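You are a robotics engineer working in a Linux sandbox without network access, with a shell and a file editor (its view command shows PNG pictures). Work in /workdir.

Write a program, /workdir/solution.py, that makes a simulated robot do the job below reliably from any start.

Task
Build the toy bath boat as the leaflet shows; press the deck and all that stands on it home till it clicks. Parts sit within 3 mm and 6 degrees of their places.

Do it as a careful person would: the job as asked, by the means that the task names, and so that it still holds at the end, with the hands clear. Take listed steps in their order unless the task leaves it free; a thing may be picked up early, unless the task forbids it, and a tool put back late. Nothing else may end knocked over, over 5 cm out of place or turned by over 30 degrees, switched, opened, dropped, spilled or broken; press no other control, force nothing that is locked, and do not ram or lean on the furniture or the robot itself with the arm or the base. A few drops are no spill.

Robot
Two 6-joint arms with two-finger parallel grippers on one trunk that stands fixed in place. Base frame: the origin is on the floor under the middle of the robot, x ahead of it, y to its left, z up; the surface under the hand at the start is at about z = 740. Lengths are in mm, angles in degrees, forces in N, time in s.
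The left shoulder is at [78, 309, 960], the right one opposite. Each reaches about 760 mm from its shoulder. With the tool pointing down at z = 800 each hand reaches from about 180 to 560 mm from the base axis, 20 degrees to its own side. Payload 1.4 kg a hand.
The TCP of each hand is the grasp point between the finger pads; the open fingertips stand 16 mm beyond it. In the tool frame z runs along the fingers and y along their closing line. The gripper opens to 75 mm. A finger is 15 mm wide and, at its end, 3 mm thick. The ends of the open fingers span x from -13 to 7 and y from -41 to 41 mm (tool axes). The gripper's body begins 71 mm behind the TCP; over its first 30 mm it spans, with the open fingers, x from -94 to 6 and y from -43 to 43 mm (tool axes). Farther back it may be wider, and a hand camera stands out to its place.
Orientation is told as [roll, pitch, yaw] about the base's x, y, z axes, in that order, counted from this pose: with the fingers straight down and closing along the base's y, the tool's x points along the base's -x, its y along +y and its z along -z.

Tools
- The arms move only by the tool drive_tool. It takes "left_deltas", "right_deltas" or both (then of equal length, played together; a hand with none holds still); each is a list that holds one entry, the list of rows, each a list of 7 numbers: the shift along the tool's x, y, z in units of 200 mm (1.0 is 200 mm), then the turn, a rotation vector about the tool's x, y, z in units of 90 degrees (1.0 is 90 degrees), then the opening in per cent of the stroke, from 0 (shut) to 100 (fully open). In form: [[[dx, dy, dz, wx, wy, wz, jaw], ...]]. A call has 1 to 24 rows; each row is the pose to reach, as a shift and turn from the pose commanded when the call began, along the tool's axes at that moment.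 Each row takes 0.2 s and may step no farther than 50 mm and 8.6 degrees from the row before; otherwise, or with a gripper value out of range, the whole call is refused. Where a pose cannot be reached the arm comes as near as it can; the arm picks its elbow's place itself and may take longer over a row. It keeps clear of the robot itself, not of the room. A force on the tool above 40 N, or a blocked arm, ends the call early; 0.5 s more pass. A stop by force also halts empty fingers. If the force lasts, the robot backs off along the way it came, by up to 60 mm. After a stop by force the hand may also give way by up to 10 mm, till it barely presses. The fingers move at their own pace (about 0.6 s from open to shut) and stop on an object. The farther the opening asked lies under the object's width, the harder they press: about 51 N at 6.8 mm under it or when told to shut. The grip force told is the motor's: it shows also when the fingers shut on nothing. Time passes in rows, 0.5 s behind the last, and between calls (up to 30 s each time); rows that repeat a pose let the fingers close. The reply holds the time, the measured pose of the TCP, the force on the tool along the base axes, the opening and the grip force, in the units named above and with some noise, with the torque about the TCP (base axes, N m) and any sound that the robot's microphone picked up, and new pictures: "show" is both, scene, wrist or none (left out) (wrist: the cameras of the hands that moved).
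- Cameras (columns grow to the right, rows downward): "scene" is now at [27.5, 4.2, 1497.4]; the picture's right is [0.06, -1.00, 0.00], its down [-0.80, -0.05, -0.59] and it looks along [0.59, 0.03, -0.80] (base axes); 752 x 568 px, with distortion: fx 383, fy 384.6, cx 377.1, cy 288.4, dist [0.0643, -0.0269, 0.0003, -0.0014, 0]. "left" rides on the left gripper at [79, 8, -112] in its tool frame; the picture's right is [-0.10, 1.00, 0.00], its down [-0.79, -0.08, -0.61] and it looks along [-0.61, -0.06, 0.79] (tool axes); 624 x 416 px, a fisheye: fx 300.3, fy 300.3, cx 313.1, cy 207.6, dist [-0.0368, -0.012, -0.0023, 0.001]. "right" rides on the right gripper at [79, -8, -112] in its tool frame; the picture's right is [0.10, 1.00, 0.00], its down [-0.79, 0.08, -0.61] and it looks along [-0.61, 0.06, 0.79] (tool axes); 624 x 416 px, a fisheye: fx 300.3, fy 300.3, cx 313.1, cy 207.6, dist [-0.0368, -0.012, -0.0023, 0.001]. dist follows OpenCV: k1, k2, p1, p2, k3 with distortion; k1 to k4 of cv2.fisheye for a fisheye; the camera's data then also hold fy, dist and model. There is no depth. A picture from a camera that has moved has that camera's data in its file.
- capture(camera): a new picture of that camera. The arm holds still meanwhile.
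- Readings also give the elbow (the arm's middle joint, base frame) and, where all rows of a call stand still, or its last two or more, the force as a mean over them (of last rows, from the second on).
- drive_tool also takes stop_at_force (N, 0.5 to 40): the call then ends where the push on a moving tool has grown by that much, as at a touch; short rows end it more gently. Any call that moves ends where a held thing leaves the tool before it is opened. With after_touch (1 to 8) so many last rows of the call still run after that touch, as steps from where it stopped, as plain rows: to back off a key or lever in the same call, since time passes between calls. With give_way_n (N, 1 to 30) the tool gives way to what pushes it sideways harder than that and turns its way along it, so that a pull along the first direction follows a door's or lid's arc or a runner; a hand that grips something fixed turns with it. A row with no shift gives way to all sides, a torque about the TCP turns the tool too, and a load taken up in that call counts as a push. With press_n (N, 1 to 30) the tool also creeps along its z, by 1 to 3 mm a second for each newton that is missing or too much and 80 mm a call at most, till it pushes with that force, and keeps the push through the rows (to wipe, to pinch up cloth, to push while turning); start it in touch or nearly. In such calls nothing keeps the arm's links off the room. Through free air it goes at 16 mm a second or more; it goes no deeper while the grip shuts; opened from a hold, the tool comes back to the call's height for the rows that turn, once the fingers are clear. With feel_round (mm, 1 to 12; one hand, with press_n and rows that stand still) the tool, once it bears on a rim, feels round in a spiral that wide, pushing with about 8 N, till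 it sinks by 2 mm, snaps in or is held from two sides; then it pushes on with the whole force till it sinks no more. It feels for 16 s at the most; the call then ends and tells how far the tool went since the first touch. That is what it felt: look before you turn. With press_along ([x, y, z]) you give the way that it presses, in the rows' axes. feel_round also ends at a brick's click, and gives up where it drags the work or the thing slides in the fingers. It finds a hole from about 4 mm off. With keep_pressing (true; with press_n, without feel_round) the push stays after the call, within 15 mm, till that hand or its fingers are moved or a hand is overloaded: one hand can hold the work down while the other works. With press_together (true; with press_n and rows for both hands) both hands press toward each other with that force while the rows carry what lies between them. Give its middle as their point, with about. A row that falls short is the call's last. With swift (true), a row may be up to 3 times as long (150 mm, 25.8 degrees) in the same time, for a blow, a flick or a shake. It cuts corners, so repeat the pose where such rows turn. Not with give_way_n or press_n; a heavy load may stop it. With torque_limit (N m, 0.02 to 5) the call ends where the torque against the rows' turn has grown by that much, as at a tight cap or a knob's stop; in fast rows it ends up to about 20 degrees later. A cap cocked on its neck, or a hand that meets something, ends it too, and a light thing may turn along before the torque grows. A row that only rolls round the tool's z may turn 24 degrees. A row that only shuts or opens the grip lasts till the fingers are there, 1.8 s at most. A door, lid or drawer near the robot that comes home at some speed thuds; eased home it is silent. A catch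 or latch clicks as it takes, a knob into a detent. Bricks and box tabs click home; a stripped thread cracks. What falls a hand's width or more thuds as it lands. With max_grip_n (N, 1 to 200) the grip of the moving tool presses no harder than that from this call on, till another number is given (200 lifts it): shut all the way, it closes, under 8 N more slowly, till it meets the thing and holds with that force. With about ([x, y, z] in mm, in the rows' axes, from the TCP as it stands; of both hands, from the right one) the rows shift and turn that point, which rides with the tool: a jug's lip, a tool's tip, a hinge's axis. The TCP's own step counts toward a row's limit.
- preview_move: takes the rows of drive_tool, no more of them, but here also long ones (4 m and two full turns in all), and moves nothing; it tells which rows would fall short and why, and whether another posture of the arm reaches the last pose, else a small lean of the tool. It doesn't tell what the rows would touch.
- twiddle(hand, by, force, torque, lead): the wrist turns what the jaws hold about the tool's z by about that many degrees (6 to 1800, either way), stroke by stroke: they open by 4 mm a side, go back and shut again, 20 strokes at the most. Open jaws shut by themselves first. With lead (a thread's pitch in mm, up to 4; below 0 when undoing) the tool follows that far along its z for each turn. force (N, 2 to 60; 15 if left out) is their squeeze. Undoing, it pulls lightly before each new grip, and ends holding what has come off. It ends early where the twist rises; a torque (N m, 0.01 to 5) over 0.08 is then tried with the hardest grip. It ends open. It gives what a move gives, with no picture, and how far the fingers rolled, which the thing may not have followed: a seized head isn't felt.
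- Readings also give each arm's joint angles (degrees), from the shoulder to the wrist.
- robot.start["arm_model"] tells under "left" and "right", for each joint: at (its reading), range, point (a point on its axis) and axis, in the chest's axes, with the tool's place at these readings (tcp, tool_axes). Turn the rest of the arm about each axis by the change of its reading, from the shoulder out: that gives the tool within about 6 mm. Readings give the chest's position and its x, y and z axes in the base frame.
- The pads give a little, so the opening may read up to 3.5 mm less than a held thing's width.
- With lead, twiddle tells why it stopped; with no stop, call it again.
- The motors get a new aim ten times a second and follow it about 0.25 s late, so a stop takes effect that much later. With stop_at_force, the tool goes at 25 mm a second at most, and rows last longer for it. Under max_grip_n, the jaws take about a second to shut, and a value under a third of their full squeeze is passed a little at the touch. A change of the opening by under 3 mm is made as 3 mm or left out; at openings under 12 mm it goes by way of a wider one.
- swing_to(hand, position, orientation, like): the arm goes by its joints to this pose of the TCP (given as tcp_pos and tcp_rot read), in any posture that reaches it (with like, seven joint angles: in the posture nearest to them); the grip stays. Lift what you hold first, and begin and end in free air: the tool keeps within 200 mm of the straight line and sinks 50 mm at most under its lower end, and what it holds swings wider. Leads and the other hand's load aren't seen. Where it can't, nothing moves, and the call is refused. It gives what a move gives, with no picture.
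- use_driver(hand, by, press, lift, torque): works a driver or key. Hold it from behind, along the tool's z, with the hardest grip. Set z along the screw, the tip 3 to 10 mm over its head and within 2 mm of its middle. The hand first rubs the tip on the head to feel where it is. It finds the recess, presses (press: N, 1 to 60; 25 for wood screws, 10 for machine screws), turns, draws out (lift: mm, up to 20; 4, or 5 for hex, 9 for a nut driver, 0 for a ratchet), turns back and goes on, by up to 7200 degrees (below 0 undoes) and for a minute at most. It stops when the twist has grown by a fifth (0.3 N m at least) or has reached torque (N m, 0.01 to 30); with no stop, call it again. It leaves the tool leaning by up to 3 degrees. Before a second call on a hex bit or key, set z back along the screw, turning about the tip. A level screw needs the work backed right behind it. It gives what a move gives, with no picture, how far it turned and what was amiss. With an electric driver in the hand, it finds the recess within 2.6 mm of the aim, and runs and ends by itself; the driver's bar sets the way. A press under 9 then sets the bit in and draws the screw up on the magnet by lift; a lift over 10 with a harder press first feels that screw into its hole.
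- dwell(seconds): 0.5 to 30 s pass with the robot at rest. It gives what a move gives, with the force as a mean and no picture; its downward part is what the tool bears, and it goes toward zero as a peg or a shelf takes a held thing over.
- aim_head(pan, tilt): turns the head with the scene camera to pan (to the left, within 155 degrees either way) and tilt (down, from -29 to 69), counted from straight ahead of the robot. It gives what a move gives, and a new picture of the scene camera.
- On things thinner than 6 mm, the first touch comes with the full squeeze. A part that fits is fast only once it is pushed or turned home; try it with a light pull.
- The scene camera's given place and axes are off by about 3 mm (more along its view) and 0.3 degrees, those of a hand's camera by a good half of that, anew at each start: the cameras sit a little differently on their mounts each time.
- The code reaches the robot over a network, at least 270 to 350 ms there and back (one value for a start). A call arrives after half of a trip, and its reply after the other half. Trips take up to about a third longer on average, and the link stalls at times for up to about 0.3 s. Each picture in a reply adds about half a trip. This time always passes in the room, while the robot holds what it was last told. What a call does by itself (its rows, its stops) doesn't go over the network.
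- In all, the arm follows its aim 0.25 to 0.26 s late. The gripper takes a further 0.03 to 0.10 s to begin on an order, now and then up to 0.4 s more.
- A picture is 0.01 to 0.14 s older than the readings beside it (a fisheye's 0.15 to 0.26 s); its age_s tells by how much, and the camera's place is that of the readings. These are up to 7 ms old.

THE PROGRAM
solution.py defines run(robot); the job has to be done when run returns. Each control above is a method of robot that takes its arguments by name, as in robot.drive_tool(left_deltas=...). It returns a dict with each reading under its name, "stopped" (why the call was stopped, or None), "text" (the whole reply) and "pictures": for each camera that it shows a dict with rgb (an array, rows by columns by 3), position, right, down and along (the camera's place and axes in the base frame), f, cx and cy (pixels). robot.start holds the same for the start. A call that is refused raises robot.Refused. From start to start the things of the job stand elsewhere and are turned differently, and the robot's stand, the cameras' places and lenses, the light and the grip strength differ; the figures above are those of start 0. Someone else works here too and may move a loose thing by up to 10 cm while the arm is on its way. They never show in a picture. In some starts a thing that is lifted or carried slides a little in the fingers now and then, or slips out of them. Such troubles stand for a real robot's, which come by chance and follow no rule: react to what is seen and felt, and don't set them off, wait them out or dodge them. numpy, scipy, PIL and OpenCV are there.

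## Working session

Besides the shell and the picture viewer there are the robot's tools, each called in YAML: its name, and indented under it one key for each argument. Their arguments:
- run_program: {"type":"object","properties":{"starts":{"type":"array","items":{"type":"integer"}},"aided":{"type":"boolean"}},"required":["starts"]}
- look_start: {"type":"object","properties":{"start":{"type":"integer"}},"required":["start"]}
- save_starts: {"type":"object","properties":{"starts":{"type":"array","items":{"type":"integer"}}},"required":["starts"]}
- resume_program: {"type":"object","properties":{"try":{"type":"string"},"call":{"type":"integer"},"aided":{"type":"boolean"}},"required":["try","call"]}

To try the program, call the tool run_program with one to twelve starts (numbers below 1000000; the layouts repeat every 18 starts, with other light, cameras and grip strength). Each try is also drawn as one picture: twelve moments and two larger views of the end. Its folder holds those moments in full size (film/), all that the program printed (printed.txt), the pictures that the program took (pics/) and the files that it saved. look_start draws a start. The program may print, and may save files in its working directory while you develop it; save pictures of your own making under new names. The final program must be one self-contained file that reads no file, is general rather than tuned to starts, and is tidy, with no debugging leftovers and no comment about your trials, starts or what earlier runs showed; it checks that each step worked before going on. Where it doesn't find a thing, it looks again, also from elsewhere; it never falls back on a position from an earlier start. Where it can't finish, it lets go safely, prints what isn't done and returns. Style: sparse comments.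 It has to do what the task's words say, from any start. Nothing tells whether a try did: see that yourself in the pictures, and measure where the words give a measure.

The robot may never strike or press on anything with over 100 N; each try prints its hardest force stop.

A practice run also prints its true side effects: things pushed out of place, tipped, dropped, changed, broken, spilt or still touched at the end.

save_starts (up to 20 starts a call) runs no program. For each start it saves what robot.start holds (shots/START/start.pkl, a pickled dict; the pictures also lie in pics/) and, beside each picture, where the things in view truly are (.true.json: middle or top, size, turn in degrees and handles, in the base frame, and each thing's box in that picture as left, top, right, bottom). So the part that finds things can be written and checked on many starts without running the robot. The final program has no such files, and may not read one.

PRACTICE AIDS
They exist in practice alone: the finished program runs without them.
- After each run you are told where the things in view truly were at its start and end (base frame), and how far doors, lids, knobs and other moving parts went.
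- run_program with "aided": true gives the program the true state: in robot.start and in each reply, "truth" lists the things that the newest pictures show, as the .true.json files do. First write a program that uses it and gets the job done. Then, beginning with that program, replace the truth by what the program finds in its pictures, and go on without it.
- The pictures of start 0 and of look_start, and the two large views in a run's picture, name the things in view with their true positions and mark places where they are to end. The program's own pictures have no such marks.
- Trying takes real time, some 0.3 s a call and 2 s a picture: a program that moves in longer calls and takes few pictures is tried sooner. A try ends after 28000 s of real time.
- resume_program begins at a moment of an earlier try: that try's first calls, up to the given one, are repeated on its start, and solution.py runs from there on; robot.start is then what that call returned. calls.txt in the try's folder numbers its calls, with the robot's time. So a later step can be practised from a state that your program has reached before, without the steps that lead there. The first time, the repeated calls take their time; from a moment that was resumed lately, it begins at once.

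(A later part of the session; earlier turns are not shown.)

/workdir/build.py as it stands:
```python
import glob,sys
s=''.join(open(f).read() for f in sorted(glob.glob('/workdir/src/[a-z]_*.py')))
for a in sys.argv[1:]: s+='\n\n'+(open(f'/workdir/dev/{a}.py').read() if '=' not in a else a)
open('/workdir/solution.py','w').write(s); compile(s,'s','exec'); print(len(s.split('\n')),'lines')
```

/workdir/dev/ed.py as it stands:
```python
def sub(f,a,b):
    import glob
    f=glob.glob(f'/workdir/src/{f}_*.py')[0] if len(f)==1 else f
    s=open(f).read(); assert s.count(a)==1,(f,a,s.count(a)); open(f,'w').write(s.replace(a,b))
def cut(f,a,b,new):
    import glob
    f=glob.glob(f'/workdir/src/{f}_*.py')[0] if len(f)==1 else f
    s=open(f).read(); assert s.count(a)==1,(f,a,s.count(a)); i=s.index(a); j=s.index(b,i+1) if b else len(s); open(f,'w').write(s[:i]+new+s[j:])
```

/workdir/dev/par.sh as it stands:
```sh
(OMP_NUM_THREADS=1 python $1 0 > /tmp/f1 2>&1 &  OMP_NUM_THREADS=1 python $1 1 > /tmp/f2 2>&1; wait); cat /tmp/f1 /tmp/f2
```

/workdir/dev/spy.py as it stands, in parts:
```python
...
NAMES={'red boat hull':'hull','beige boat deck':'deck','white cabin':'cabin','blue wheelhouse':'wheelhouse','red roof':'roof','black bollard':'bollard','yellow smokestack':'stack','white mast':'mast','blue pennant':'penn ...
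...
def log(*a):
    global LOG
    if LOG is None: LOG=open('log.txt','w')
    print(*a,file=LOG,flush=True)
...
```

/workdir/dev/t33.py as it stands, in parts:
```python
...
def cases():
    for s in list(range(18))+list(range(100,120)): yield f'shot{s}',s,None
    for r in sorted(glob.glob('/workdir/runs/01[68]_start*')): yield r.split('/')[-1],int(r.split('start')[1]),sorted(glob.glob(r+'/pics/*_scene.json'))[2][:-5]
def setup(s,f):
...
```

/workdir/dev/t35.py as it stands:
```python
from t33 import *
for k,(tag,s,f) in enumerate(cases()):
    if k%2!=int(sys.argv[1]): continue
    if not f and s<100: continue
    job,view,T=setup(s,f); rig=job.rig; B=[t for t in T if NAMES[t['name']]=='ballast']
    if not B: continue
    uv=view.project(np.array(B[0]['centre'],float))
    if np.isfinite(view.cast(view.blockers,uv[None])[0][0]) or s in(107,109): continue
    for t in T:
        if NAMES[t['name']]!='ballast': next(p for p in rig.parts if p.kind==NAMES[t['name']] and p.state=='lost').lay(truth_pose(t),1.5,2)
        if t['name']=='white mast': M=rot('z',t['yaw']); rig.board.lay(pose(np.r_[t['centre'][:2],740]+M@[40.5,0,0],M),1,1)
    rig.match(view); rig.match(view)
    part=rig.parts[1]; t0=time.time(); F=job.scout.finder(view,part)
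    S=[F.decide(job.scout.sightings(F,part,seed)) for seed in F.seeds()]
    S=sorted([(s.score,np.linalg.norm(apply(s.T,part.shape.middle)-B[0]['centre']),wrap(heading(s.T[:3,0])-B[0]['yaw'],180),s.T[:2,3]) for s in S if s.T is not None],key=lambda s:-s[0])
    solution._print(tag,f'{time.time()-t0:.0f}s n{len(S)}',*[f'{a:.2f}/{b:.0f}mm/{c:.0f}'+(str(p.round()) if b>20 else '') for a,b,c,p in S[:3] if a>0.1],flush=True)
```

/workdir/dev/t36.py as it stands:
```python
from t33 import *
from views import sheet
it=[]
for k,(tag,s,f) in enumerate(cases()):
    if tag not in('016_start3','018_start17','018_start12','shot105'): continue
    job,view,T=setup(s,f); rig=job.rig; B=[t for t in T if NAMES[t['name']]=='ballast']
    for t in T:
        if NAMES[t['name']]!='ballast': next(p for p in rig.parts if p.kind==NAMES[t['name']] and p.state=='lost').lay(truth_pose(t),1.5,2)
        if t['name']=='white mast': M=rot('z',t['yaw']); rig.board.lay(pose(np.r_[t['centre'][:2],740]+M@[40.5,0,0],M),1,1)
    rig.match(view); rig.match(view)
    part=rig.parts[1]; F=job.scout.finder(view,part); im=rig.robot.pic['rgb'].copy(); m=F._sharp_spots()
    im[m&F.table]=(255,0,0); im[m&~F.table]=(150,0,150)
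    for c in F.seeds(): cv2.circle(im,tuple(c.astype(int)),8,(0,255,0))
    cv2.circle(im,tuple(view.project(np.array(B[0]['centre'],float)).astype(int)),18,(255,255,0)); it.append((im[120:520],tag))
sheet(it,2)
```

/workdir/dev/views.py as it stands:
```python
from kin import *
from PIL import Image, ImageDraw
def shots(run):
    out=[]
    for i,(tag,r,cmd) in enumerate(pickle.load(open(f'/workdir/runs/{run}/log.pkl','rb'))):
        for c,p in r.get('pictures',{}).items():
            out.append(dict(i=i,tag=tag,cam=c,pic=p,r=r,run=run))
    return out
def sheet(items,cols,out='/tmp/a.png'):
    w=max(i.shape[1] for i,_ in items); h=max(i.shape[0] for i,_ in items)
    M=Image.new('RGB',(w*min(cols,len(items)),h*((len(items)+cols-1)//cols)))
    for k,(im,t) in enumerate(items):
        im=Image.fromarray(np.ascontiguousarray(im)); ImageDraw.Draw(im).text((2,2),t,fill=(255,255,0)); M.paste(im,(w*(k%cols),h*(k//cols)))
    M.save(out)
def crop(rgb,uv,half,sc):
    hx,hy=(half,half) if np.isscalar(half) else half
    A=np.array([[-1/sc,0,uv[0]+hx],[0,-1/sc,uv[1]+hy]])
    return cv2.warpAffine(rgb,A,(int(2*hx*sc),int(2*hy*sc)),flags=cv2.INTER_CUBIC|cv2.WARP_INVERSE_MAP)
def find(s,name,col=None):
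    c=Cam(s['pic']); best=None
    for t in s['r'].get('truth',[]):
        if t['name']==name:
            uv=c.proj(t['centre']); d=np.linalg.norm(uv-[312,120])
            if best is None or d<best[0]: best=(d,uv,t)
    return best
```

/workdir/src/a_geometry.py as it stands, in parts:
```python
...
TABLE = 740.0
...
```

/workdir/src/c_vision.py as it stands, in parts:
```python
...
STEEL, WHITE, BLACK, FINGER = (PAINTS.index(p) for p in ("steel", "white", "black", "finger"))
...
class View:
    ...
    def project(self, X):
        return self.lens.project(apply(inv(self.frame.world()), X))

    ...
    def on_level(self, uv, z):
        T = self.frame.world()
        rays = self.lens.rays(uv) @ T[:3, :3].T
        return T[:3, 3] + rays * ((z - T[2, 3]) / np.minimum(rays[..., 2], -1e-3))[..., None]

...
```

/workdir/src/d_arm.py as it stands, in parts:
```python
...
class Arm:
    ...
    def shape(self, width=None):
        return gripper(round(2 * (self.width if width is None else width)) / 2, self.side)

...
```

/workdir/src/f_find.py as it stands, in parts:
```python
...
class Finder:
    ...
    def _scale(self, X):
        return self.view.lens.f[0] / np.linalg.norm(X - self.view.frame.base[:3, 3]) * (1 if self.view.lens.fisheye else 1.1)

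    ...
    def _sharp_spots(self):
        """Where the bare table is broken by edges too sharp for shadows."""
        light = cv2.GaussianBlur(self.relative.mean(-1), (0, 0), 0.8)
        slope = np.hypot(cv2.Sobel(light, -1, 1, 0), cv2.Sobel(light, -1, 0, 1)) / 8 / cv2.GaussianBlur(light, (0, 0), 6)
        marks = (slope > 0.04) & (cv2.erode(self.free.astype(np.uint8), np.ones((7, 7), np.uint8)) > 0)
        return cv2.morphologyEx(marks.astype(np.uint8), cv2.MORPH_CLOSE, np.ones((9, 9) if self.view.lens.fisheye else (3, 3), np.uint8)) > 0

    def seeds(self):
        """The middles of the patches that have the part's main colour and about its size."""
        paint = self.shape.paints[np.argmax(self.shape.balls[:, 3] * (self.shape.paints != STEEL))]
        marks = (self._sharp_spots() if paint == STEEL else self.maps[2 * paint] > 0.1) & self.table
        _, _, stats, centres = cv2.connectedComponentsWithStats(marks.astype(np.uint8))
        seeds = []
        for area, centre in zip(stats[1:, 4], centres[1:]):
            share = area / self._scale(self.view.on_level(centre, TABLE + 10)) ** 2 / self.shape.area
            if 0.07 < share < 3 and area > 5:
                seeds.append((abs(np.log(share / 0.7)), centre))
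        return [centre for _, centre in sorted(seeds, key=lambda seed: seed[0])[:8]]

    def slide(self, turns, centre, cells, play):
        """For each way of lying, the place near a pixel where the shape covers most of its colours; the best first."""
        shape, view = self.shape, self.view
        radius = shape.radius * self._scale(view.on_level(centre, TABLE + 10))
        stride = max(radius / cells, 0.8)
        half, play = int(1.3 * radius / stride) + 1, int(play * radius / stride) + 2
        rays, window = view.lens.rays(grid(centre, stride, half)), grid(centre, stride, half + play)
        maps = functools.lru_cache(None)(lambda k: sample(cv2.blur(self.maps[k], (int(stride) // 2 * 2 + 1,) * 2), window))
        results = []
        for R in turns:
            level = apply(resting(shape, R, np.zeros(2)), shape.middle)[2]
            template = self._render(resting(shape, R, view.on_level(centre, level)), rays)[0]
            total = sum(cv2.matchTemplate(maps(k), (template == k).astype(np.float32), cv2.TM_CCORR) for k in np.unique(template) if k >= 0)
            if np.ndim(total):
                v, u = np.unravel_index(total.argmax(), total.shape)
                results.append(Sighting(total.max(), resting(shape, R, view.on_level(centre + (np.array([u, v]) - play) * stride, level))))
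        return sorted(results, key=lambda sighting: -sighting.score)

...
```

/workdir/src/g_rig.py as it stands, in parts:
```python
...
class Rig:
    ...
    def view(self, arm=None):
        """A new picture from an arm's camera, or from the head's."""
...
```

```bash
cd /workdir/dev && python - <<'EOF'
from ed import *
cut('f','        for area, centre in zip(stats[1:, 4], centres[1:]):','    def slide(self','''        for (_, _, width, height, area), centre in zip(stats[1:], centres[1:]):
            scale = self._scale(self.view.on_level(centre, TABLE + 10))
            share, span = area / scale ** 2 / self.shape.area, np.hypot(width, height) / scale / (2.4 * self.shape.radius)
            if 0.07 < share < 3.5 and area > 5:
                seeds.append((abs(np.log(share / (1.1 if paint == STEEL else 0.7))) + 1.5 * max(0.0, np.log(span)), centre))
        return [centre for _, centre in sorted(seeds, key=lambda seed: seed[0])[:10]]

''')
EOF
cd .. && python build.py spy >/dev/null && cd dev && bash par.sh t35.py
```

```text
shot100 3s n10 0.75/1mm/-0
shot102 3s n8 0.75/1mm/1 0.28/541mm/-57[220.  99.] 0.22/951mm/-57[ 193. -332.]
shot104 3s n10 0.63/2mm/2 0.20/705mm/-29[ 553. -484.] 0.16/952mm/-86[ 407. -709.]
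shot106 4s n10 0.40/1mm/-11 0.17/712mm/-45[ 614. -463.] 0.15/513mm/8[484. 753.]
shot108 4s n10 0.68/1mm/-3 0.37/233mm/-87[443. 288.] 0.30/233mm/-90[443. 288.]
shot110 3s n10 0.17/224mm/-56[508. 110.]
shot112 4s n10 0.62/1mm/2 0.27/342mm/68[697. 198.] 0.23/239mm/72[607. 148.]
shot116 3s n10 0.65/1mm/-2 0.30/452mm/-82[ 193. -232.] 0.29/272mm/-82[193.   1.]
shot118 3s n10 0.77/1mm/-1 0.34/556mm/-47[833. -12.] 0.17/689mm/-52[794. 571.]
016_start0 3s n10 0.57/0mm/-0 0.17/844mm/75[ 193. -482.] 0.15/894mm/83[ 580. -672.]
016_start11 3s n10 0.72/1mm/-1 0.11/846mm/19[ 766. -657.] 0.11/757mm/-30[ 364. -672.]
016_start3 3s n10 0.76/2mm/1 0.30/1333mm/57[ 200. -741.] 0.24/323mm/5[186. 519.]
018_start1 3s n10 0.73/1mm/3 0.32/1096mm/38[ 584. -725.]
018_start13 3s n10 0.77/1mm/2 0.21/828mm/-59[ 534. -724.] 0.10/415mm/-57[195. 446.]
018_start15 3s n10 0.90/1mm/-2 0.17/891mm/-17[ 583. -672.] 0.16/612mm/64[183. 510.]
018_start17 3s n10 0.16/1103mm/60[ 302. -439.] 0.12/762mm/-60[720.  75.] 0.12/1337mm/18[ 852. -523.]
018_start5 3s n10 0.77/2mm/1 0.14/618mm/-81[196. 485.]
018_start7 3s n10 0.80/1mm/-2
shot101 3s n10 0.69/1mm/2 0.19/595mm/-2[ 188. -485.] 0.13/663mm/-61[193. 726.]
shot105 3s n10 0.26/812mm/-19[ 193. -412.]
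shot111 3s n10 0.64/2mm/2 0.14/1073mm/-69[ 401. -511.] 0.11/336mm/21[195. 433.]
shot113 3s n10 0.85/2mm/0 0.19/292mm/84[ 715. -255.] 0.17/517mm/-81[194. 362.]
shot115 4s n10 0.82/1mm/-1 0.17/219mm/-0[ 196. -159.] 0.10/729mm/-52[765. 593.]
shot119 4s n10 0.78/1mm/0 0.18/184mm/-31[199. 174.] 0.15/172mm/-30[195. 134.]
016_start10 3s n10 0.71/1mm/1 0.11/180mm/76[203. -55.] 0.10/640mm/-45[753. 543.]
016_start2 3s n10 0.63/2mm/5 0.20/811mm/35[ 361. -471.] 0.20/825mm/32[ 563. -488.]
016_start8 3s n10 0.68/1mm/-0 0.12/874mm/-82[ 578. -693.]
018_start12 3s n10 0.81/2mm/1 0.16/1135mm/-37[ 582. -555.] 0.12/1043mm/33[ 395. -465.]
018_start14 3s n10 0.62/2mm/-3 0.16/1014mm/-6[ 216. -710.]
018_start16 3s n10 0.55/1mm/-4 0.13/770mm/86[ 195. -422.]
018_start4 3s n10 0.57/1mm/-3 0.12/716mm/82[ 222. -684.] 0.12/720mm/60[ 587. -694.]
018_start6 3s n10 0.62/1mm/-2
018_start9 3s n10 0.71/1mm/-0 0.14/974mm/-31[ 203. -651.]
```

```bash
cd /workdir/dev && sed -i "s/if tag not in(.*continue/if tag not in('018_start17','shot105','shot110','shot106'): continue/" t36.py && cat >> t36.py <<'EOF'
it2=[]
for k,(tag,s,f) in enumerate(cases()):
    if tag not in('018_start17','shot105','shot110','shot106'): continue
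    job,view,T=setup(s,f); rig=job.rig; B=[t for t in T if NAMES[t['name']]=='ballast']
    u,v=view.project(np.array(B[0]['centre'],float)).astype(int)
    a=rig.robot.pic['rgb'][v-35:v+35,u-45:u+45]; b=[i for i in it if i[1]==tag][0][0][v-120-35:v-120+35,u-45:u+45]
    it2.append((cv2.resize(np.hstack([a,b]),None,fx=4,fy=4,interpolation=cv2.INTER_NEAREST),tag))
sheet(it2,2)
EOF
python t36.py
```

```text
(no output)
```

View /tmp/a.png

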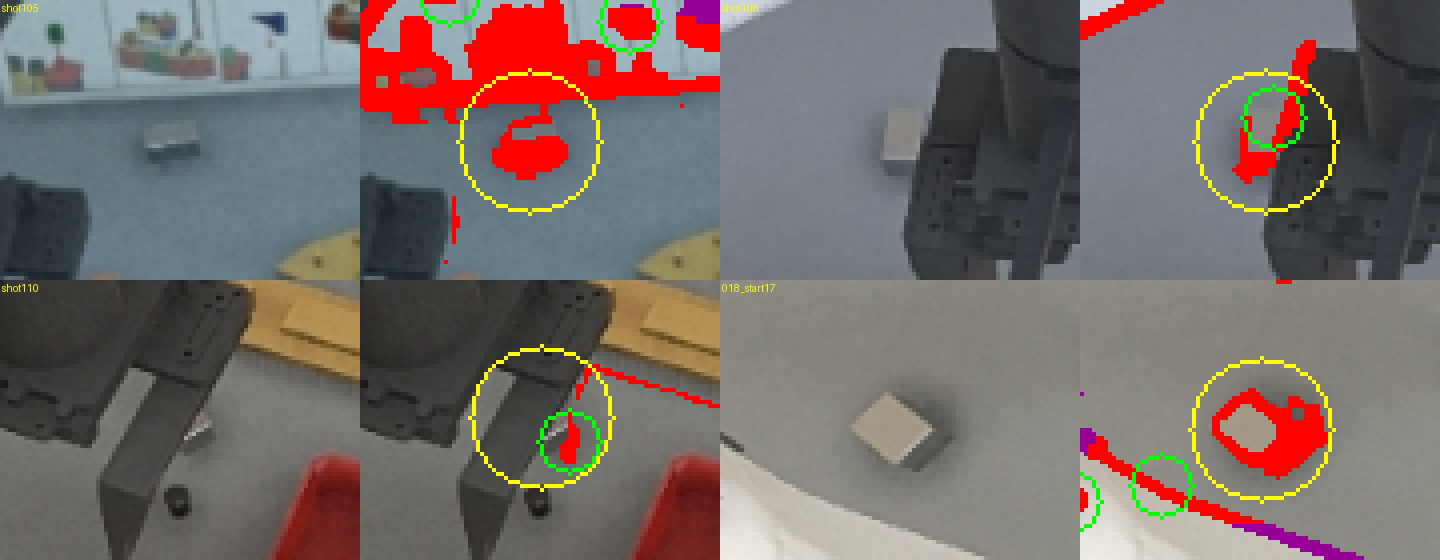

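```bash
cd /workdir/dev && python - <<'EOF'
from ed import *
sub('f','''        return cv2.morphologyEx(marks.astype(np.uint8), cv2.MORPH_CLOSE, np.ones((9, 9) if self.view.lens.fisheye else (3, 3), np.uint8)) > 0
''','''        marks = cv2.morphologyEx(marks.astype(np.uint8), cv2.MORPH_CLOSE, np.ones((9, 9) if self.view.lens.fisheye else (3, 3), np.uint8))
        return cv2.morphologyEx(marks, cv2.MORPH_OPEN, np.ones((3, 3), np.uint8)) > 0
''')
sub('f','seed[0])[:10]]','seed[0])[:16]]')
EOF
cd .. && python build.py spy >/dev/null && cd dev && bash par.sh t35.py
```

```text
shot100 3s n10 0.76/1mm/-0 0.13/604mm/64[ 640. -389.]
shot102 5s n14 0.73/1mm/0 0.28/541mm/-57[220.  99.] 0.23/539mm/-49[612.  53.]
shot104 4s n14 0.60/2mm/2 0.20/705mm/-31[ 554. -485.] 0.13/952mm/-86[ 407. -709.]
shot106 5s n16 0.50/1mm/-8 0.19/513mm/7[483. 753.] 0.19/708mm/-17[ 617. -459.]
shot108 4s n12 0.68/1mm/-2 0.46/500mm/82[193.  52.] 0.38/233mm/-88[443. 288.]
shot110 5s n16 0.22/512mm/34[196. -96.] 0.20/544mm/34[ 196. -134.] 0.18/393mm/44[197.  56.]
shot112 5s n15 0.61/1mm/0 0.33/237mm/71[606. 145.] 0.24/338mm/68[697. 193.]
shot116 3s n11 0.67/1mm/-2 0.30/632mm/-87[ 193. -428.] 0.30/452mm/-82[ 193. -232.]
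shot118 5s n15 0.77/1mm/-2 0.38/555mm/-40[832. -11.] 0.25/606mm/-72[434. 691.]
016_start0 5s n16 0.60/1mm/-1 0.19/489mm/81[194. 350.] 0.18/953mm/-80[ 194. -611.]
016_start11 4s n14 0.67/2mm/0 0.13/265mm/-32[193. 290.] 0.13/260mm/-30[ 198. -118.]
016_start3 4s n16 0.76/1mm/1 0.36/1336mm/58[ 198. -744.] 0.24/323mm/5[186. 519.]
018_start1 5s n16 0.63/3mm/-3 0.32/1096mm/38[ 584. -725.] 0.31/1096mm/38[ 584. -725.]
018_start13 5s n16 0.77/1mm/2 0.20/831mm/-62[ 534. -728.] 0.16/830mm/-62[ 534. -727.]
018_start15 5s n16 0.90/1mm/-1 0.18/825mm/-15[ 193. -429.] 0.18/843mm/-14[ 193. -452.]
018_start17 5s n16 0.75/0mm/-0 0.19/746mm/10[720.  96.] 0.17/1190mm/58[ 291. -527.]
018_start5 4s n14 0.77/2mm/1 0.17/675mm/-63[ 201. -649.] 0.14/618mm/-81[196. 485.]
018_start7 5s n16 0.80/1mm/1 0.80/1mm/1 0.14/392mm/-2[194. 413.]
shot101 5s n16 0.72/0mm/1 0.21/275mm/-29[599. -50.] 0.21/182mm/59[512. -15.]
shot105 5s n16 0.91/0mm/-1 0.34/531mm/-15[192. 124.] 0.25/812mm/-19[ 193. -412.]
shot111 5s n16 0.62/2mm/1 0.19/1085mm/49[ 321. -513.] 0.18/1080mm/16[ 591. -521.]
shot113 5s n16 0.85/2mm/0 0.31/423mm/-81[194. 235.] 0.27/345mm/-81[ 194. -189.]
shot115 3s n10 0.82/1mm/-1 0.17/219mm/-0[ 196. -159.] 0.15/387mm/-1[ 196. -339.]
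shot119 5s n16 0.75/1mm/-3 0.23/174mm/-30[195.  30.] 0.18/429mm/-31[ 195. -311.]
016_start10 5s n15 0.75/1mm/2 0.23/284mm/2[ 196. -166.] 0.14/268mm/3[196. 355.]
016_start2 5s n16 0.66/2mm/5 0.20/911mm/58[ 275. -556.] 0.20/800mm/34[ 361. -459.]
016_start8 4s n16 0.69/1mm/-0 0.28/725mm/-66[ 181. -522.] 0.24/630mm/-85[ 193. -427.]
018_start12 5s n16 0.81/2mm/2 0.22/1284mm/-57[ 397. -706.] 0.16/1144mm/-29[ 586. -564.]
018_start14 4s n16 0.63/2mm/-3 0.16/1014mm/-6[ 216. -710.] 0.14/544mm/-47[180. 522.]
018_start16 5s n16 0.58/1mm/-4 0.57/2mm/-7 0.11/919mm/84[ 520. -669.]
018_start4 5s n16 0.55/2mm/3 0.27/489mm/61[ 194. -432.] 0.20/576mm/79[ 180. -520.]
018_start6 4s n14 0.62/1mm/-1 0.21/424mm/73[194. -51.] 0.16/690mm/75[ 195. -426.]
018_start9 4s n16 0.63/2mm/-0 0.13/864mm/-36[ 178. -523.] 0.11/377mm/-50[195. 408.]
```

```bash
cd /workdir && cat dev/lg.sh; grep -h "heard" runs/01[678]_start*/log.txt | sed 's/.*heard/heard/' | cut -c1-60 | sed 's/[0-9.]\+/N/g' | sort | uniq -c | sort -rn | head; grep -n "pop" runs/018_start7/log.txt | cut -c1-300
```

```text
# lg.sh RUN 'from-pattern' N
grep -v -E "^MOVED.* by |None \['stops so" /workdir/runs/$1/log.txt | grep -A$3 -m1 "$2" | cut -c1-${4:-190}
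    148 heard: snap']
      4 heard: snap', 'stops so far: N']
      1 heard: snap, pop']
929:   !! call 940 None ['heard: snap, pop']
```

```bash
cd /workdir && cat dev/spy.py dev/stats.py
```

```text
# development harness
import pickle,os,time
np.set_printoptions(precision=1,suppress=True,linewidth=190)
NAMES={'red boat hull':'hull','beige boat deck':'deck','white cabin':'cabin','blue wheelhouse':'wheelhouse','red roof':'roof','black bollard':'bollard','yellow smokestack':'stack','white mast':'mast','blue pennant':'pennant','orange life ring':'ring','green beacon':'beacon','steel ballast block':'ballast','green paddle axle':'axle'}
LOG=None
def log(*a):
    global LOG
    if LOG is None: LOG=open('log.txt','w')
    print(*a,file=LOG,flush=True)
_print=print
def print(*a,**k):
    _print(*a,**k)
    if 'file' not in k: log('PRINT',*a)
class Spy:
    def __init__(s,robot): s.r=robot; s.start=robot.start; s.Refused=robot.Refused; s.n=0; s.truth=[]; s.pic=None; s.t=0; s.npic=0
    def __getattr__(s,k):
        def f(**kw):
            r=getattr(s.r,k)(**kw); s.n+=1; s.t=r.get('time_s',s.t)
            if r.get('pictures'): s.pic=list(r['pictures'].values())[0]; s.truth=r.get('truth',[]); s.npic=s.n; spy_moved(s)
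            ex=[l for l in r.get('text','').split('\n') if l and not l.startswith(('time_s','left_','right_','chest','head','left joints','right joints')) and k=='drive_tool']
            if ex or r.get('stopped'): log(f'   !! call {s.n}',r.get('stopped'),ex)
            return r
        return f
SEENAT={}; TOUCHED=set()
def spy_moved(s):
    for k in {NAMES.get(t['name'],t['name']) for t in s.truth}:
        C=[np.array(t['centre'],float) for t in s.truth if NAMES.get(t['name'],t['name'])==k]; L=SEENAT.setdefault(k,[]); n=2 if k in('bollard','ring','stack') else 1
        new=[c for c in C if all(np.linalg.norm(c-p)>8 for p in L)]
        for c in new:
            if len(L)>=n and k not in TOUCHED: log(f'MOVED {k} call {s.n} to {c} from {min(L,key=lambda p:np.linalg.norm(c-p))}')
        if len(C)==n: L[:]=C
        else:
            L[:]=[next((c for c in C if np.linalg.norm(c-p)<=8),p) for p in L]+new
def spy_overlay(view,rgb,outlines,sc=2):
    im=cv2.resize(rgb,None,fx=sc,fy=sc,interpolation=cv2.INTER_CUBIC)
    for o in outlines:
        for p,w,er,tr in zip((view.project(o.place())+.5)*sc-.5,o.weight,o.errors(),o.trust):
            cv2.circle(im,tuple(np.round(p*16).astype(int)),13,(0,255,0) if w>0.3*tr and abs(er)<0.8 else (255,255,0) if w>0.3*tr else (255,0,255),-1,cv2.LINE_AA,4)
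    return im[::-1,::-1] if view.lens.fisheye else im
def spy_wrap(cls,name,after=None,before=None):
    f=getattr(cls,name)
    def g(self,*a,**k):
        if before: before(self,*a,**k)
        r=f(self,*a,**k)
        if after: after(self,r,*a,**k)
        return r
    setattr(cls,name,g)
def spy_true(s,p):
    t=[t for t in s.truth if NAMES.get(t['name'])==p.kind]
    if not t: return ''
    t=min(t,key=lambda t:np.linalg.norm(t['centre']-p.middle)); return f" true-est {t['centre']-p.middle} tilt {t['tilt']} yaw {t['yaw']}/{heading(p.T[:3,0]):.0f}"
def spy_match(rig,r,view,parts=None):
    s=rig.robot
    if parts and parts[0].state in('held','fitted'): return
    os.makedirs('ov',exist_ok=True); known=rig.known
    cv2.imwrite(f'ov/{s.npic:04d}.jpg',spy_overlay(view,s.pic['rgb'],[Outline(view,p,known).match(2) for p in known if p.support is not None])[:,:,::-1],[1,85])
    if parts: log(f'  found {s.npic}',parts[0].kind,parts[0].middle,f'up {parts[0].T[2,:3]} support',parts[0].support and round(parts[0].support,2),spy_true(s,parts[0])); return
    txt=''
    for p in known:
        if p.state=='held': txt=f' held {gap(p.frame.T,inv(p.grasp.T))*[1,1,1,57,57,57]} sd{np.sqrt(np.diag(p.frame.cov()))*[1,1,1,57,57,57]}'+spy_true(s,p)
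    log(f'  look {s.npic} {"hand" if view.lens.fisheye else "scene"}',' '.join(f'{p.kind[:4]}{"*" if p.state=="held" else ""}={p.support:.1f}' for p in known if p.support is not None and (p.support<.5 or p.state=='held' or p.kind=='hull')),txt)
spy_wrap(Rig,'match',spy_match)
spy_wrap(Rig,'settle',lambda rig,r,*a,**k:log(f'  settle {rig.robot.n} miss {r:.1f}'))
SPY={}
def spy_state(arm):
    p=arm.load; name=SPY.get('name')
    return f"F{arm.force} lead{gap(arm.aim,arm.reading)[:3]} "+(f"at{gap(inv(SPY['job'].seat(name))@p.T@inv(SPY['alike']),np.eye(4))*[1,1,1,57,57,57]}" if name and p else '')
spy_wrap(Rig,'lower',lambda rig,r,arm,T:log(f'  lower {rig.robot.n} left {arm.hand.T[2,3]-T[2,3]:.1f}',spy_state(arm)))
spy_wrap(Rig,'press',lambda rig,r,arm,f:log(f'  press {rig.robot.n} {f}',spy_state(arm)))
def spy_pick(job,part,move):
    SPY['name']=None; T=part.T@move.grasp.T; TOUCHED.clear(); TOUCHED.update([part.kind]+(['bollard','ring','stack'] if 0 else []))
    log(f'PICK {part.kind} call {job.rig.robot.n} t={job.rig.robot.t} {move.arm.name} at{part.middle} z-axis{T[:3,2]} q{move.arm.joints(T).round()} hold{move.grasp.hold.middle} pad{move.grasp.pad} open {move.opening} -> {move.goal[:3,3]} up{move.goal[2,:3]} q{move.arm.joints(move.goal@move.grasp.T).round()}')
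spy_wrap(Job,'pick',lambda job,r,part,move:log(f'  width {move.arm.width}'),spy_pick)
def spy_drag(job,part,arm,T,stroke): log(f'DRAG {part.kind} call {job.rig.robot.n} {arm.name} at{part.middle} tool{T[:3,3]} z-axis{T[:3,2]} q{arm.joints(T).round()} stroke{stroke}')
spy_wrap(Job,'drag',None,spy_drag)
def spy_fit(job,name,part,move): SPY.update(job=job,name=name,alike=inv(job.seat(name))@move.goal); log('FIT',name)
def spy_fitted(job,r,name,part,move): SPY['name']=None; log(f"DONE {name} support {part.support}",spy_true(job.rig.robot,part),'hull',spy_true(job.rig.robot,job.rig.hull))
spy_wrap(Job,'fit',spy_fitted,spy_fit)
spy_wrap(Scout,'inspect',None,lambda sc,part:log(f'INSPECT {part.kind} call {sc.rig.robot.n} {part.middle}'))
def truth_pose(t):
    n=NAMES[t['name']]; shape=SHAPES[n]
    R=rot('z',t['yaw']) if t['tilt']==0 else rot('z',t['yaw']+180)@rot('y',-90) if n!='pennant' else rot('z',t['yaw'])@rot('x',90)@rot('z',8.6)
    T=resting(shape,R,np.array(t['centre']))
    if n=='mast': T[2,3]+=10
    return T
_run=run
def run(robot):
    t=time.process_time(); _run(Spy(robot)); log('cpu',time.process_time()-t)
spy_wrap(Finder,'misfits',lambda f,r,rivals:f.view.lens.fisheye and log('  rivals',f.kind,[f'{s.score:.2f}/{m/r.min():.2f}/{apart(f.kind,s.T,rivals[0].T):.0f}' for s,m in zip(rivals,r)]))
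def spy_frames(rig): return [rig.head,rig.head.parent]+[f for a in rig.arms for f in (a.hand,a.mount)]+[p.frame for p in rig.parts]
def spy_save(job,name):
    rig=job.rig; F=spy_frames(rig); os.makedirs('state',exist_ok=True); log('STEP',name,'call',rig.robot.n,'t',rig.robot.t)
    d=dict(x=rig.belief.x,P=rig.belief.P,frames=[(f.base,f.gain,F.index(f.parent) if f.parent else None) for f in F],site=job.site,
      parts=[(p.state,p.fallen,p.origin) for p in rig.parts],fitted={k:rig.parts.index(p) for k,p in job.fitted.items()},
      arms=[{k:getattr(a,k) for k in ('q','reading','aim','width','force','jaw','squeeze','parked','adrift')} for a in rig.arms],name=name)
    pickle.dump(d,open(f'state/{rig.robot.n}.pkl','wb'))
def spy_load(job,f):
    d=pickle.load(open(f,'rb')); rig=job.rig; F=spy_frames(rig); rig.belief.x,rig.belief.P,job.site=d['x'],d['P'],d['site']
    for fr,(b,g,p) in zip(F,d['frames']): fr.base,fr.gain,fr.parent=b,g,None if p is None else F[p]
    for p,s in zip(rig.parts,d['parts']): p.state,p.fallen,p.origin=s
    job.fitted={k:rig.parts[i] for k,i in d['fitted'].items()}
    for a,s in zip(rig.arms,d['arms']): a.__dict__.update(s)
    return d['name']
spy_wrap(Job,'add',None,spy_save)
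import sys,glob,re,collections
for run in sorted(glob.glob(f'/workdir/runs/{sys.argv[1]}_start*'),key=lambda r:int(r.split('start')[1])):
    out=[]; name=None; snap=False; tries=0; f=0; ev=[]
    try: L=open(run+'/log.txt').read().split('\n')
    except: continue
    for l in L:
        if l.startswith('FIT'): name=l[4:]; tries=0; f=0
        elif l.startswith('PICK'): name=None
        elif l.startswith('  press') and name: f=max(f,float(l.split()[2])); tries+=l.split()[2]=='1.0'
        elif l.startswith('DONE'):
            if f>8 or tries>1: out.append(f"{name.split()[-1][:4]}{f:.0f}"+('x%d'%tries if tries>1 else ''))
            name=None
        elif l.startswith('PRINT') and 'built' not in l: ev.append(l[6:].replace('Setback: ','')[:70])
        elif '!!' in l and "None ['heard: snap']" not in l and "None ['stops so" not in l and "None ['heard: snap', 'stops so" not in l: ev.append(l.strip()[:110])
        elif l.startswith('MOVED') and (len(sys.argv)>2 or ' by ' not in l): ev.append(l[:90])
        elif l.startswith('RESULT'): ev.append(l)
    print(run.split('_')[-1],' '.join(out),f'picks {sum(l.startswith("PICK") for l in L)}',*[f'\n     {e}'+(f' x{n}' if n>1 else '') for e,n in list(collections.Counter(ev).items())[:14]])
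```

```bash
cd /workdir && sed -n 905,960p runs/018_start7/log.txt | cut -c1-200; echo ------; grep -n -B28 -A12 "blocked" runs/018_start6/log.txt | cut -c1-200 | head -70
```

```text
MOVED bollard by 32 call 912 to [280. -20. 794.] tilt 0
MOVED bollard by 32 call 912 to [280.  12. 794.] tilt 0
MOVED stack by 24 call 912 to [343.  -4. 834.] tilt 0
MOVED stack by 24 call 912 to [367.  -4. 834.] tilt 0
  look 912 hand hull=0.9 boll=0.3 roof*=0.9  held [-0.3 -0.   0.6  0.   0.4 -0.1] sd[0.3 0.2 0.4 0.4 0.5 0.4] true-est [-0.1  2.2 -0.3] tilt 0 yaw -117.0/63
  width 42.9
FIT roof
MOVED bollard by 32 call 917 to [280. -20. 794.] tilt 0
MOVED bollard by 32 call 917 to [280.  12. 794.] tilt 0
MOVED stack by 24 call 917 to [343.  -4. 834.] tilt 0
MOVED stack by 24 call 917 to [367.  -4. 834.] tilt 0
  look 917 hand hull=1.0 roof*=0.8  held [ 0.9 -0.1  2.8 -0.   2.7  0. ] sd[0.5 0.1 0.7 0.5 1.2 0.4] true-est [-2.7 -1.7 -2.7] tilt 2 yaw -180.0/-0
  settle 921 miss 0.6
MOVED bollard by 32 call 922 to [280. -20. 794.] tilt 0
MOVED bollard by 32 call 922 to [280.  12. 794.] tilt 0
MOVED stack by 24 call 922 to [343.  -4. 834.] tilt 0
MOVED stack by 24 call 922 to [367.  -4. 834.] tilt 0
  look 922 hand hull=1.0 roof*=0.9  held [ 0.9 -0.1  2.7 -0.   2.8 -0. ] sd[0.3 0.1 0.5 0.5 0.9 0.4] true-est [-2.  -1.8 -2.9] tilt 4 yaw -180.0/0
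  settle 926 miss 0.3
  lower 935 left 3.6 F[-2.  -1.8  4.7] lead[  0.3   0.6 -11.6] at[ 0.5 -0.1  2.  -0.1  0.1 -0.1]
  press 936 6 F[-0.5 -0.9  5.8] lead[ -3.5  -6.2 -14.6] at[ 0.1  1.   1.6 -0.   0.1  0. ]
  press 937 12 F[ 0.8  0.8 11.8] lead[ -6.7 -14.  -27.7] at[ 0.2  2.  -0.   0.1  0.   0. ]
  press 938 18 F[-1.4 -0.4 17.6] lead[-10.4 -22.2 -42. ] at[ 0.3  2.7 -1.2  0.1 -0.1  0.2]
  press 939 24 F[-0.6  1.1 22.8] lead[-14.5 -31.  -55.4] at[ 0.4  2.8 -2.2  0.2 -0.1  0.2]
   !! call 940 None ['heard: snap, pop']
  press 940 30 F[-0.6  0.8 27.1] lead[-17.6 -38.7 -64.7] at[ 2.2  4.4 -6.6  0.6 -0.5  0.4]
   !! call 941 None ['heard: snap']
  press 941 1.0 F[2.7 1.8 4.9] lead[-2.6 -3.7 -9.1] at[-0.1  1.4 -0.2 -0.5  0.2  0.5]
MOVED bollard by 32 call 944 to [280. -20. 794.] tilt 0
MOVED bollard by 32 call 944 to [280.  12. 794.] tilt 0
MOVED stack by 24 call 944 to [343.  -4. 834.] tilt 0
MOVED stack by 24 call 944 to [367.  -4. 834.] tilt 0
  look 944 hand  
DONE roof support 0.8967000873578808  true-est [-2.5 -1.1 -1.5] tilt 0 yaw -179.0/-180 hull  true-est [-3.  -1.2 -0.8] tilt 0 yaw 180.0/179
STEP beacon call 944 t 1560.5
MOVED bollard by 32 call 947 to [280. -20. 794.] tilt 0
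MOVED bollard by 32 call 947 to [280.  12. 794.] tilt 0
MOVED stack by 24 call 947 to [343.  -4. 834.] tilt 0
MOVED stack by 24 call 947 to [367.  -4. 834.] tilt 0
  look 947 scene hull=0.7 boll=0.2 boll=0.3 ring=0.4 stac=0.4 
INSPECT beacon call 947 [ 441.9 -532.6  748.5]
MOVED bollard by 32 call 949 to [280. -20. 794.] tilt 0
MOVED bollard by 32 call 949 to [280.  12. 794.] tilt 0
MOVED stack by 24 call 949 to [343.  -4. 834.] tilt 0
MOVED stack by 24 call 949 to [367.  -4. 834.] tilt 0
  look 949 hand  
  found 949 beacon [ 442.4 -532.2  748.4] up [0. 0. 1.] support 1.0  true-est [-2.4  4.2  0.6] tilt 0 yaw -44.0/-11
PICK beacon call 949 t=1573.8 right at[ 442.4 -532.2  748.4] z-axis[ 0.  0. -1.] q[-37.  53.  79.  47.  90.  79.] hold(0, 0, 7) pad(0.4, 0.0, 10.5) open 27.0 -> [317.5  -2.9 852.8] up[-0. -0.  1.] q[4
MOVED bollard by 32 call 951 to [280. -20. 794.] tilt 0
MOVED bollard by 32 call 951 to [280.  12. 794.] tilt 0
MOVED stack by 24 call 951 to [343.  -4. 834.] tilt 0
MOVED stack by 24 call 951 to [367.  -4. 834.] tilt 0
  look 951 hand  
  settle 954 miss 2.4
MOVED bollard by 32 call 955 to [280. -20. 794.] tilt 0
MOVED bollard by 32 call 955 to [280.  12. 794.] tilt 0
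------
882-MOVED stack by 24 call 976 to [372.  -2. 834.] tilt 0
883-MOVED stack by 24 call 976 to [348.  -2. 834.] tilt 0
884-  look 976 hand hull=0.5 axle=0.3 boll=0.1 roof*=0.6  held [-1.1  0.1  1.  -0.   0.2  0.2] sd[0.3 0.2 0.4 0.4 0.6 0.5] true-est [-0.3  0.5  0.1] tilt 0 yaw -29.0/-29
885-  width 43.3
886-FIT roof
887-MOVED ring by 9 call 980 to [407.  -3. 791.] tilt 0
888-MOVED ring by 9 call 980 to [406.  -3. 800.] tilt 0
889-MOVED bollard by 32 call 980 to [286.  16. 794.] tilt 0
890-MOVED bollard by 32 call 980 to [285. -16. 794.] tilt 0
891-MOVED stack by 24 call 980 to [372.  -2. 834.] tilt 0
892-MOVED stack by 24 call 980 to [348.  -2. 834.] tilt 0
893-  look 980 hand cabi=0.4 roof*=0.7  held [-0.9  0.1  1.1 -0.1  0.4  0.4] sd[0.2 0.1 0.4 0.4 0.5 0.4] true-est [ 1.3  1.1 -0.9] tilt 1 yaw -2.0/-2
894-  settle 983 miss 0.8
895-MOVED ring by 9 call 984 to [407.  -3. 791.] tilt 0
896-MOVED ring by 9 call 984 to [406.  -3. 800.] tilt 0
897-MOVED bollard by 32 call 984 to [286.  16. 794.] tilt 0
898-MOVED bollard by 32 call 984 to [285. -16. 794.] tilt 0
899-MOVED stack by 24 call 984 to [372.  -2. 834.] tilt 0
900-MOVED stack by 24 call 984 to [348.  -2. 834.] tilt 0
901-  look 984 hand hull=0.9 roof*=0.7  held [-0.8  0.   1.1 -0.1  0.5  0.6] sd[0.2 0.1 0.3 0.4 0.5 0.4] true-est [ 1.2  1.6 -0.9] tilt 1 yaw -2.0/-2
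902-  settle 986 miss 0.5
903-  lower 993 left 5.0 F[ 0.8 -0.3  6.4] lead[ -1.1   0.4 -10.8] at[-0.6  0.4  3.3  0.2  0.1  0.3]
904-  press 994 6 F[ 1.1 -0.5  6.2] lead[ -2.2   7.6 -15.6] at[-0.1 -0.   3.   0.1  0.1  0.2]
905-  press 995 12 F[-0.1  0.  11.4] lead[ -5.7  15.8 -30.2] at[ 0.1 -0.5  2.1  0.  -0.   0.4]
906-  press 996 18 F[ 0.8 -2.6 18.2] lead[ -9.1  25.  -44.6] at[ 0.4 -0.7  0.8 -0.  -0.1  0.3]
907-  press 997 24 F[ 0.5  0.  23.3] lead[-11.1  33.9 -57.7] at[ 2.5 -1.1 -1.4 -0.2 -0.3  0.1]
908-  press 998 30 F[-0.2  0.9 28.2] lead[-15.7  42.9 -68.9] at[ 3.7 -1.7 -5.4 -0.6 -0.7  0. ]
909-  press 999 35 F[ 0.4  0.1 33.4] lead[-18.7  50.3 -81.4] at[ 4.4 -2.  -7.5 -0.7 -0.9 -0.2]
910:   !! call 1000 stopped in row 4 (left hand): the arm was blocked; the commanded pose is now the measured one ['stops so far: 1', 'stopped in row 4 (left hand): the arm was blocked; the commanded 
911-   !! call 1001 None ['stops so far: 1']
912-  press 1001 1.0 F[-1.5  1.6  4.5] lead[-2.   0.7 -1.1] at[ 3.8  1.2  3.2  0.5 -0.8 -0.2]
913-   !! call 1002 None ['stops so far: 1']
914-   !! call 1003 None ['stops so far: 1']
915-MOVED ring by 9 call 1004 to [406.  -3. 791.] tilt 0
916-MOVED ring by 9 call 1004 to [406.  -3. 800.] tilt 0
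917-MOVED bollard by 32 call 1004 to [286.  16. 794.] tilt 0
918-MOVED bollard by 32 call 1004 to [285. -16. 794.] tilt 0
919-MOVED stack by 24 call 1004 to [372.  -2. 834.] tilt 0
920-MOVED stack by 24 call 1004 to [348.  -2. 834.] tilt 0
921-  look 1004 hand roof*=0.7 mast=0.4  held [-0.9  0.1  1.1 -0.1  0.6  0.5] sd[0.2 0.1 0.3 0.4 0.5 0.3] true-est [ 0.5  0.8 -0.4] tilt 3 yaw -2.0/-2
922-   !! call 1005 None ['stops so far: 1']
```

```bash
cd /workdir && for r in 016 017 018; do python dev/stats.py $r | grep -v "^     " | cut -c1-200; done; grep -A12 "^FIT roof" runs/018_start*/log.txt -A40 | grep -E "press|lower" | cut -c5-170 | awk -F'/log.txt-' '{a[$1]=$2; if ($2 ~ / 1.0 /) print $1, prev; prev=$2}'
```

```text
start0 deck24x2 boll18 picks 13 
start2 axle8x2 deck24 boll18 boll18 cabi18 stac24 stac24 whee30 roof24 beac18 mast24 penn12 picks 29 
start3 deck18 boll18 cabi30 stac18 picks 61 
start8 deck18 boll12 picks 14 
start10 deck18 boll12 cabi24 stac18 stac30 whee30 roof18 beac12 mast30 penn12 picks 33 
start11 deck24 boll18 boll18 cabi18 stac24 stac12 roof18 beac18 mast24 penn12 picks 26
start3  picks 2
start15  picks 3
start21  picks 2
start1 deck18 boll12 boll12 cabi18 stac18 stac24 whee24 roof12 beac12 mast18 penn12 picks 33 
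start4  picks 3 
start5 ball8x2 deck24 boll18 boll12 cabi18x2 stac18 stac24 whee24 roof18 beac18 mast18 penn12 picks 29 
start6 deck18 boll18 boll18 cabi24 stac18 stac18 whee30 roof35x2 mast18 penn12 picks 29 
start7 deck24 boll18 boll18 cabi24 stac30 stac18 whee24 roof30 beac18 mast24 picks 28 
start9 deck24 boll18 boll12 cabi18 stac24 stac24 whee24 roof18 beac12 mast24 penn12 picks 28
start12 deck12x2 boll12 cabi24 stac24 stac24 whee24 roof12 mast24 picks 35 
start13 ball8x2 deck24 boll12 cabi30 stac18 stac18 roof18 beac12 mast24 picks 27 
start14 deck24 boll12 boll12 cabi18 stac18 stac18 whee30 roof18 beac18 mast24 penn18 picks 28
start15 deck24 boll12 boll12 cabi18 stac18 stac18 whee12 roof24 beac12 mast24 penn12 picks 31
start16 deck12 cabi24 stac18 stac12 whee24 roof30 mast30 penn12 picks 28 
start17  picks 4 
/018_start1   press 1017 12 F[-0.3 -1.3  9. ] lead[  2.1  -4.8 -24.6] at[-2.1  0.4 -1.2  0.3  0.8 -0.2]
/018_start12   press 1142 12 F[ 0.9 -1.4 10.6] lead[ -5.1  12.  -23.5] at[-0.8 -2.8 -2.   0.   0.1 -0.3]
/018_start13   press 925 18 F[-0.9 -0.9 16.4] lead[ -5.2 -18.5 -43.7] at[-1.   0.6 -3.4  1.   0.2 -0.2]
/018_start14   press 940 18 F[-1.2 -0.5 15.9] lead[ -3.7 -15.7 -42.9] at[-0.5  1.2 -2.4  0.7  0.1  0. ]
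/018_start15   press 1153 24 F[ 0.5 -1.3 23.5] lead[-17.   35.  -50.5] at[ 3.  -4.1 -4.3  0.2 -0.2 -0. ]
/018_start16   press 964 30 F[ 0.8  0.5 27.5] lead[-17.2 -38.  -64.4] at[ 2.4  2.7 -7.4  0.7 -0.9  0.1]
/018_start5   press 941 18 F[ 2.2  2.2 17.9] lead[ -1.1 -14.1 -41.2] at[-2.2  2.7 -2.4  1.   0.5  0. ]
/018_start6   press 999 35 F[ 0.4  0.1 33.4] lead[-18.7  50.3 -81.4] at[ 4.4 -2.  -7.5 -0.7 -0.9 -0.2]
/018_start7   press 940 30 F[-0.6  0.8 27.1] lead[-17.6 -38.7 -64.7] at[ 2.2  4.4 -6.6  0.6 -0.5  0.4]
/018_start9   press 886 18 F[ 0.   0.2 16.7] lead[ -1.2 -14.9 -42.5] at[-0.1  0.2 -2.7  0.5  0.   0. ]
```

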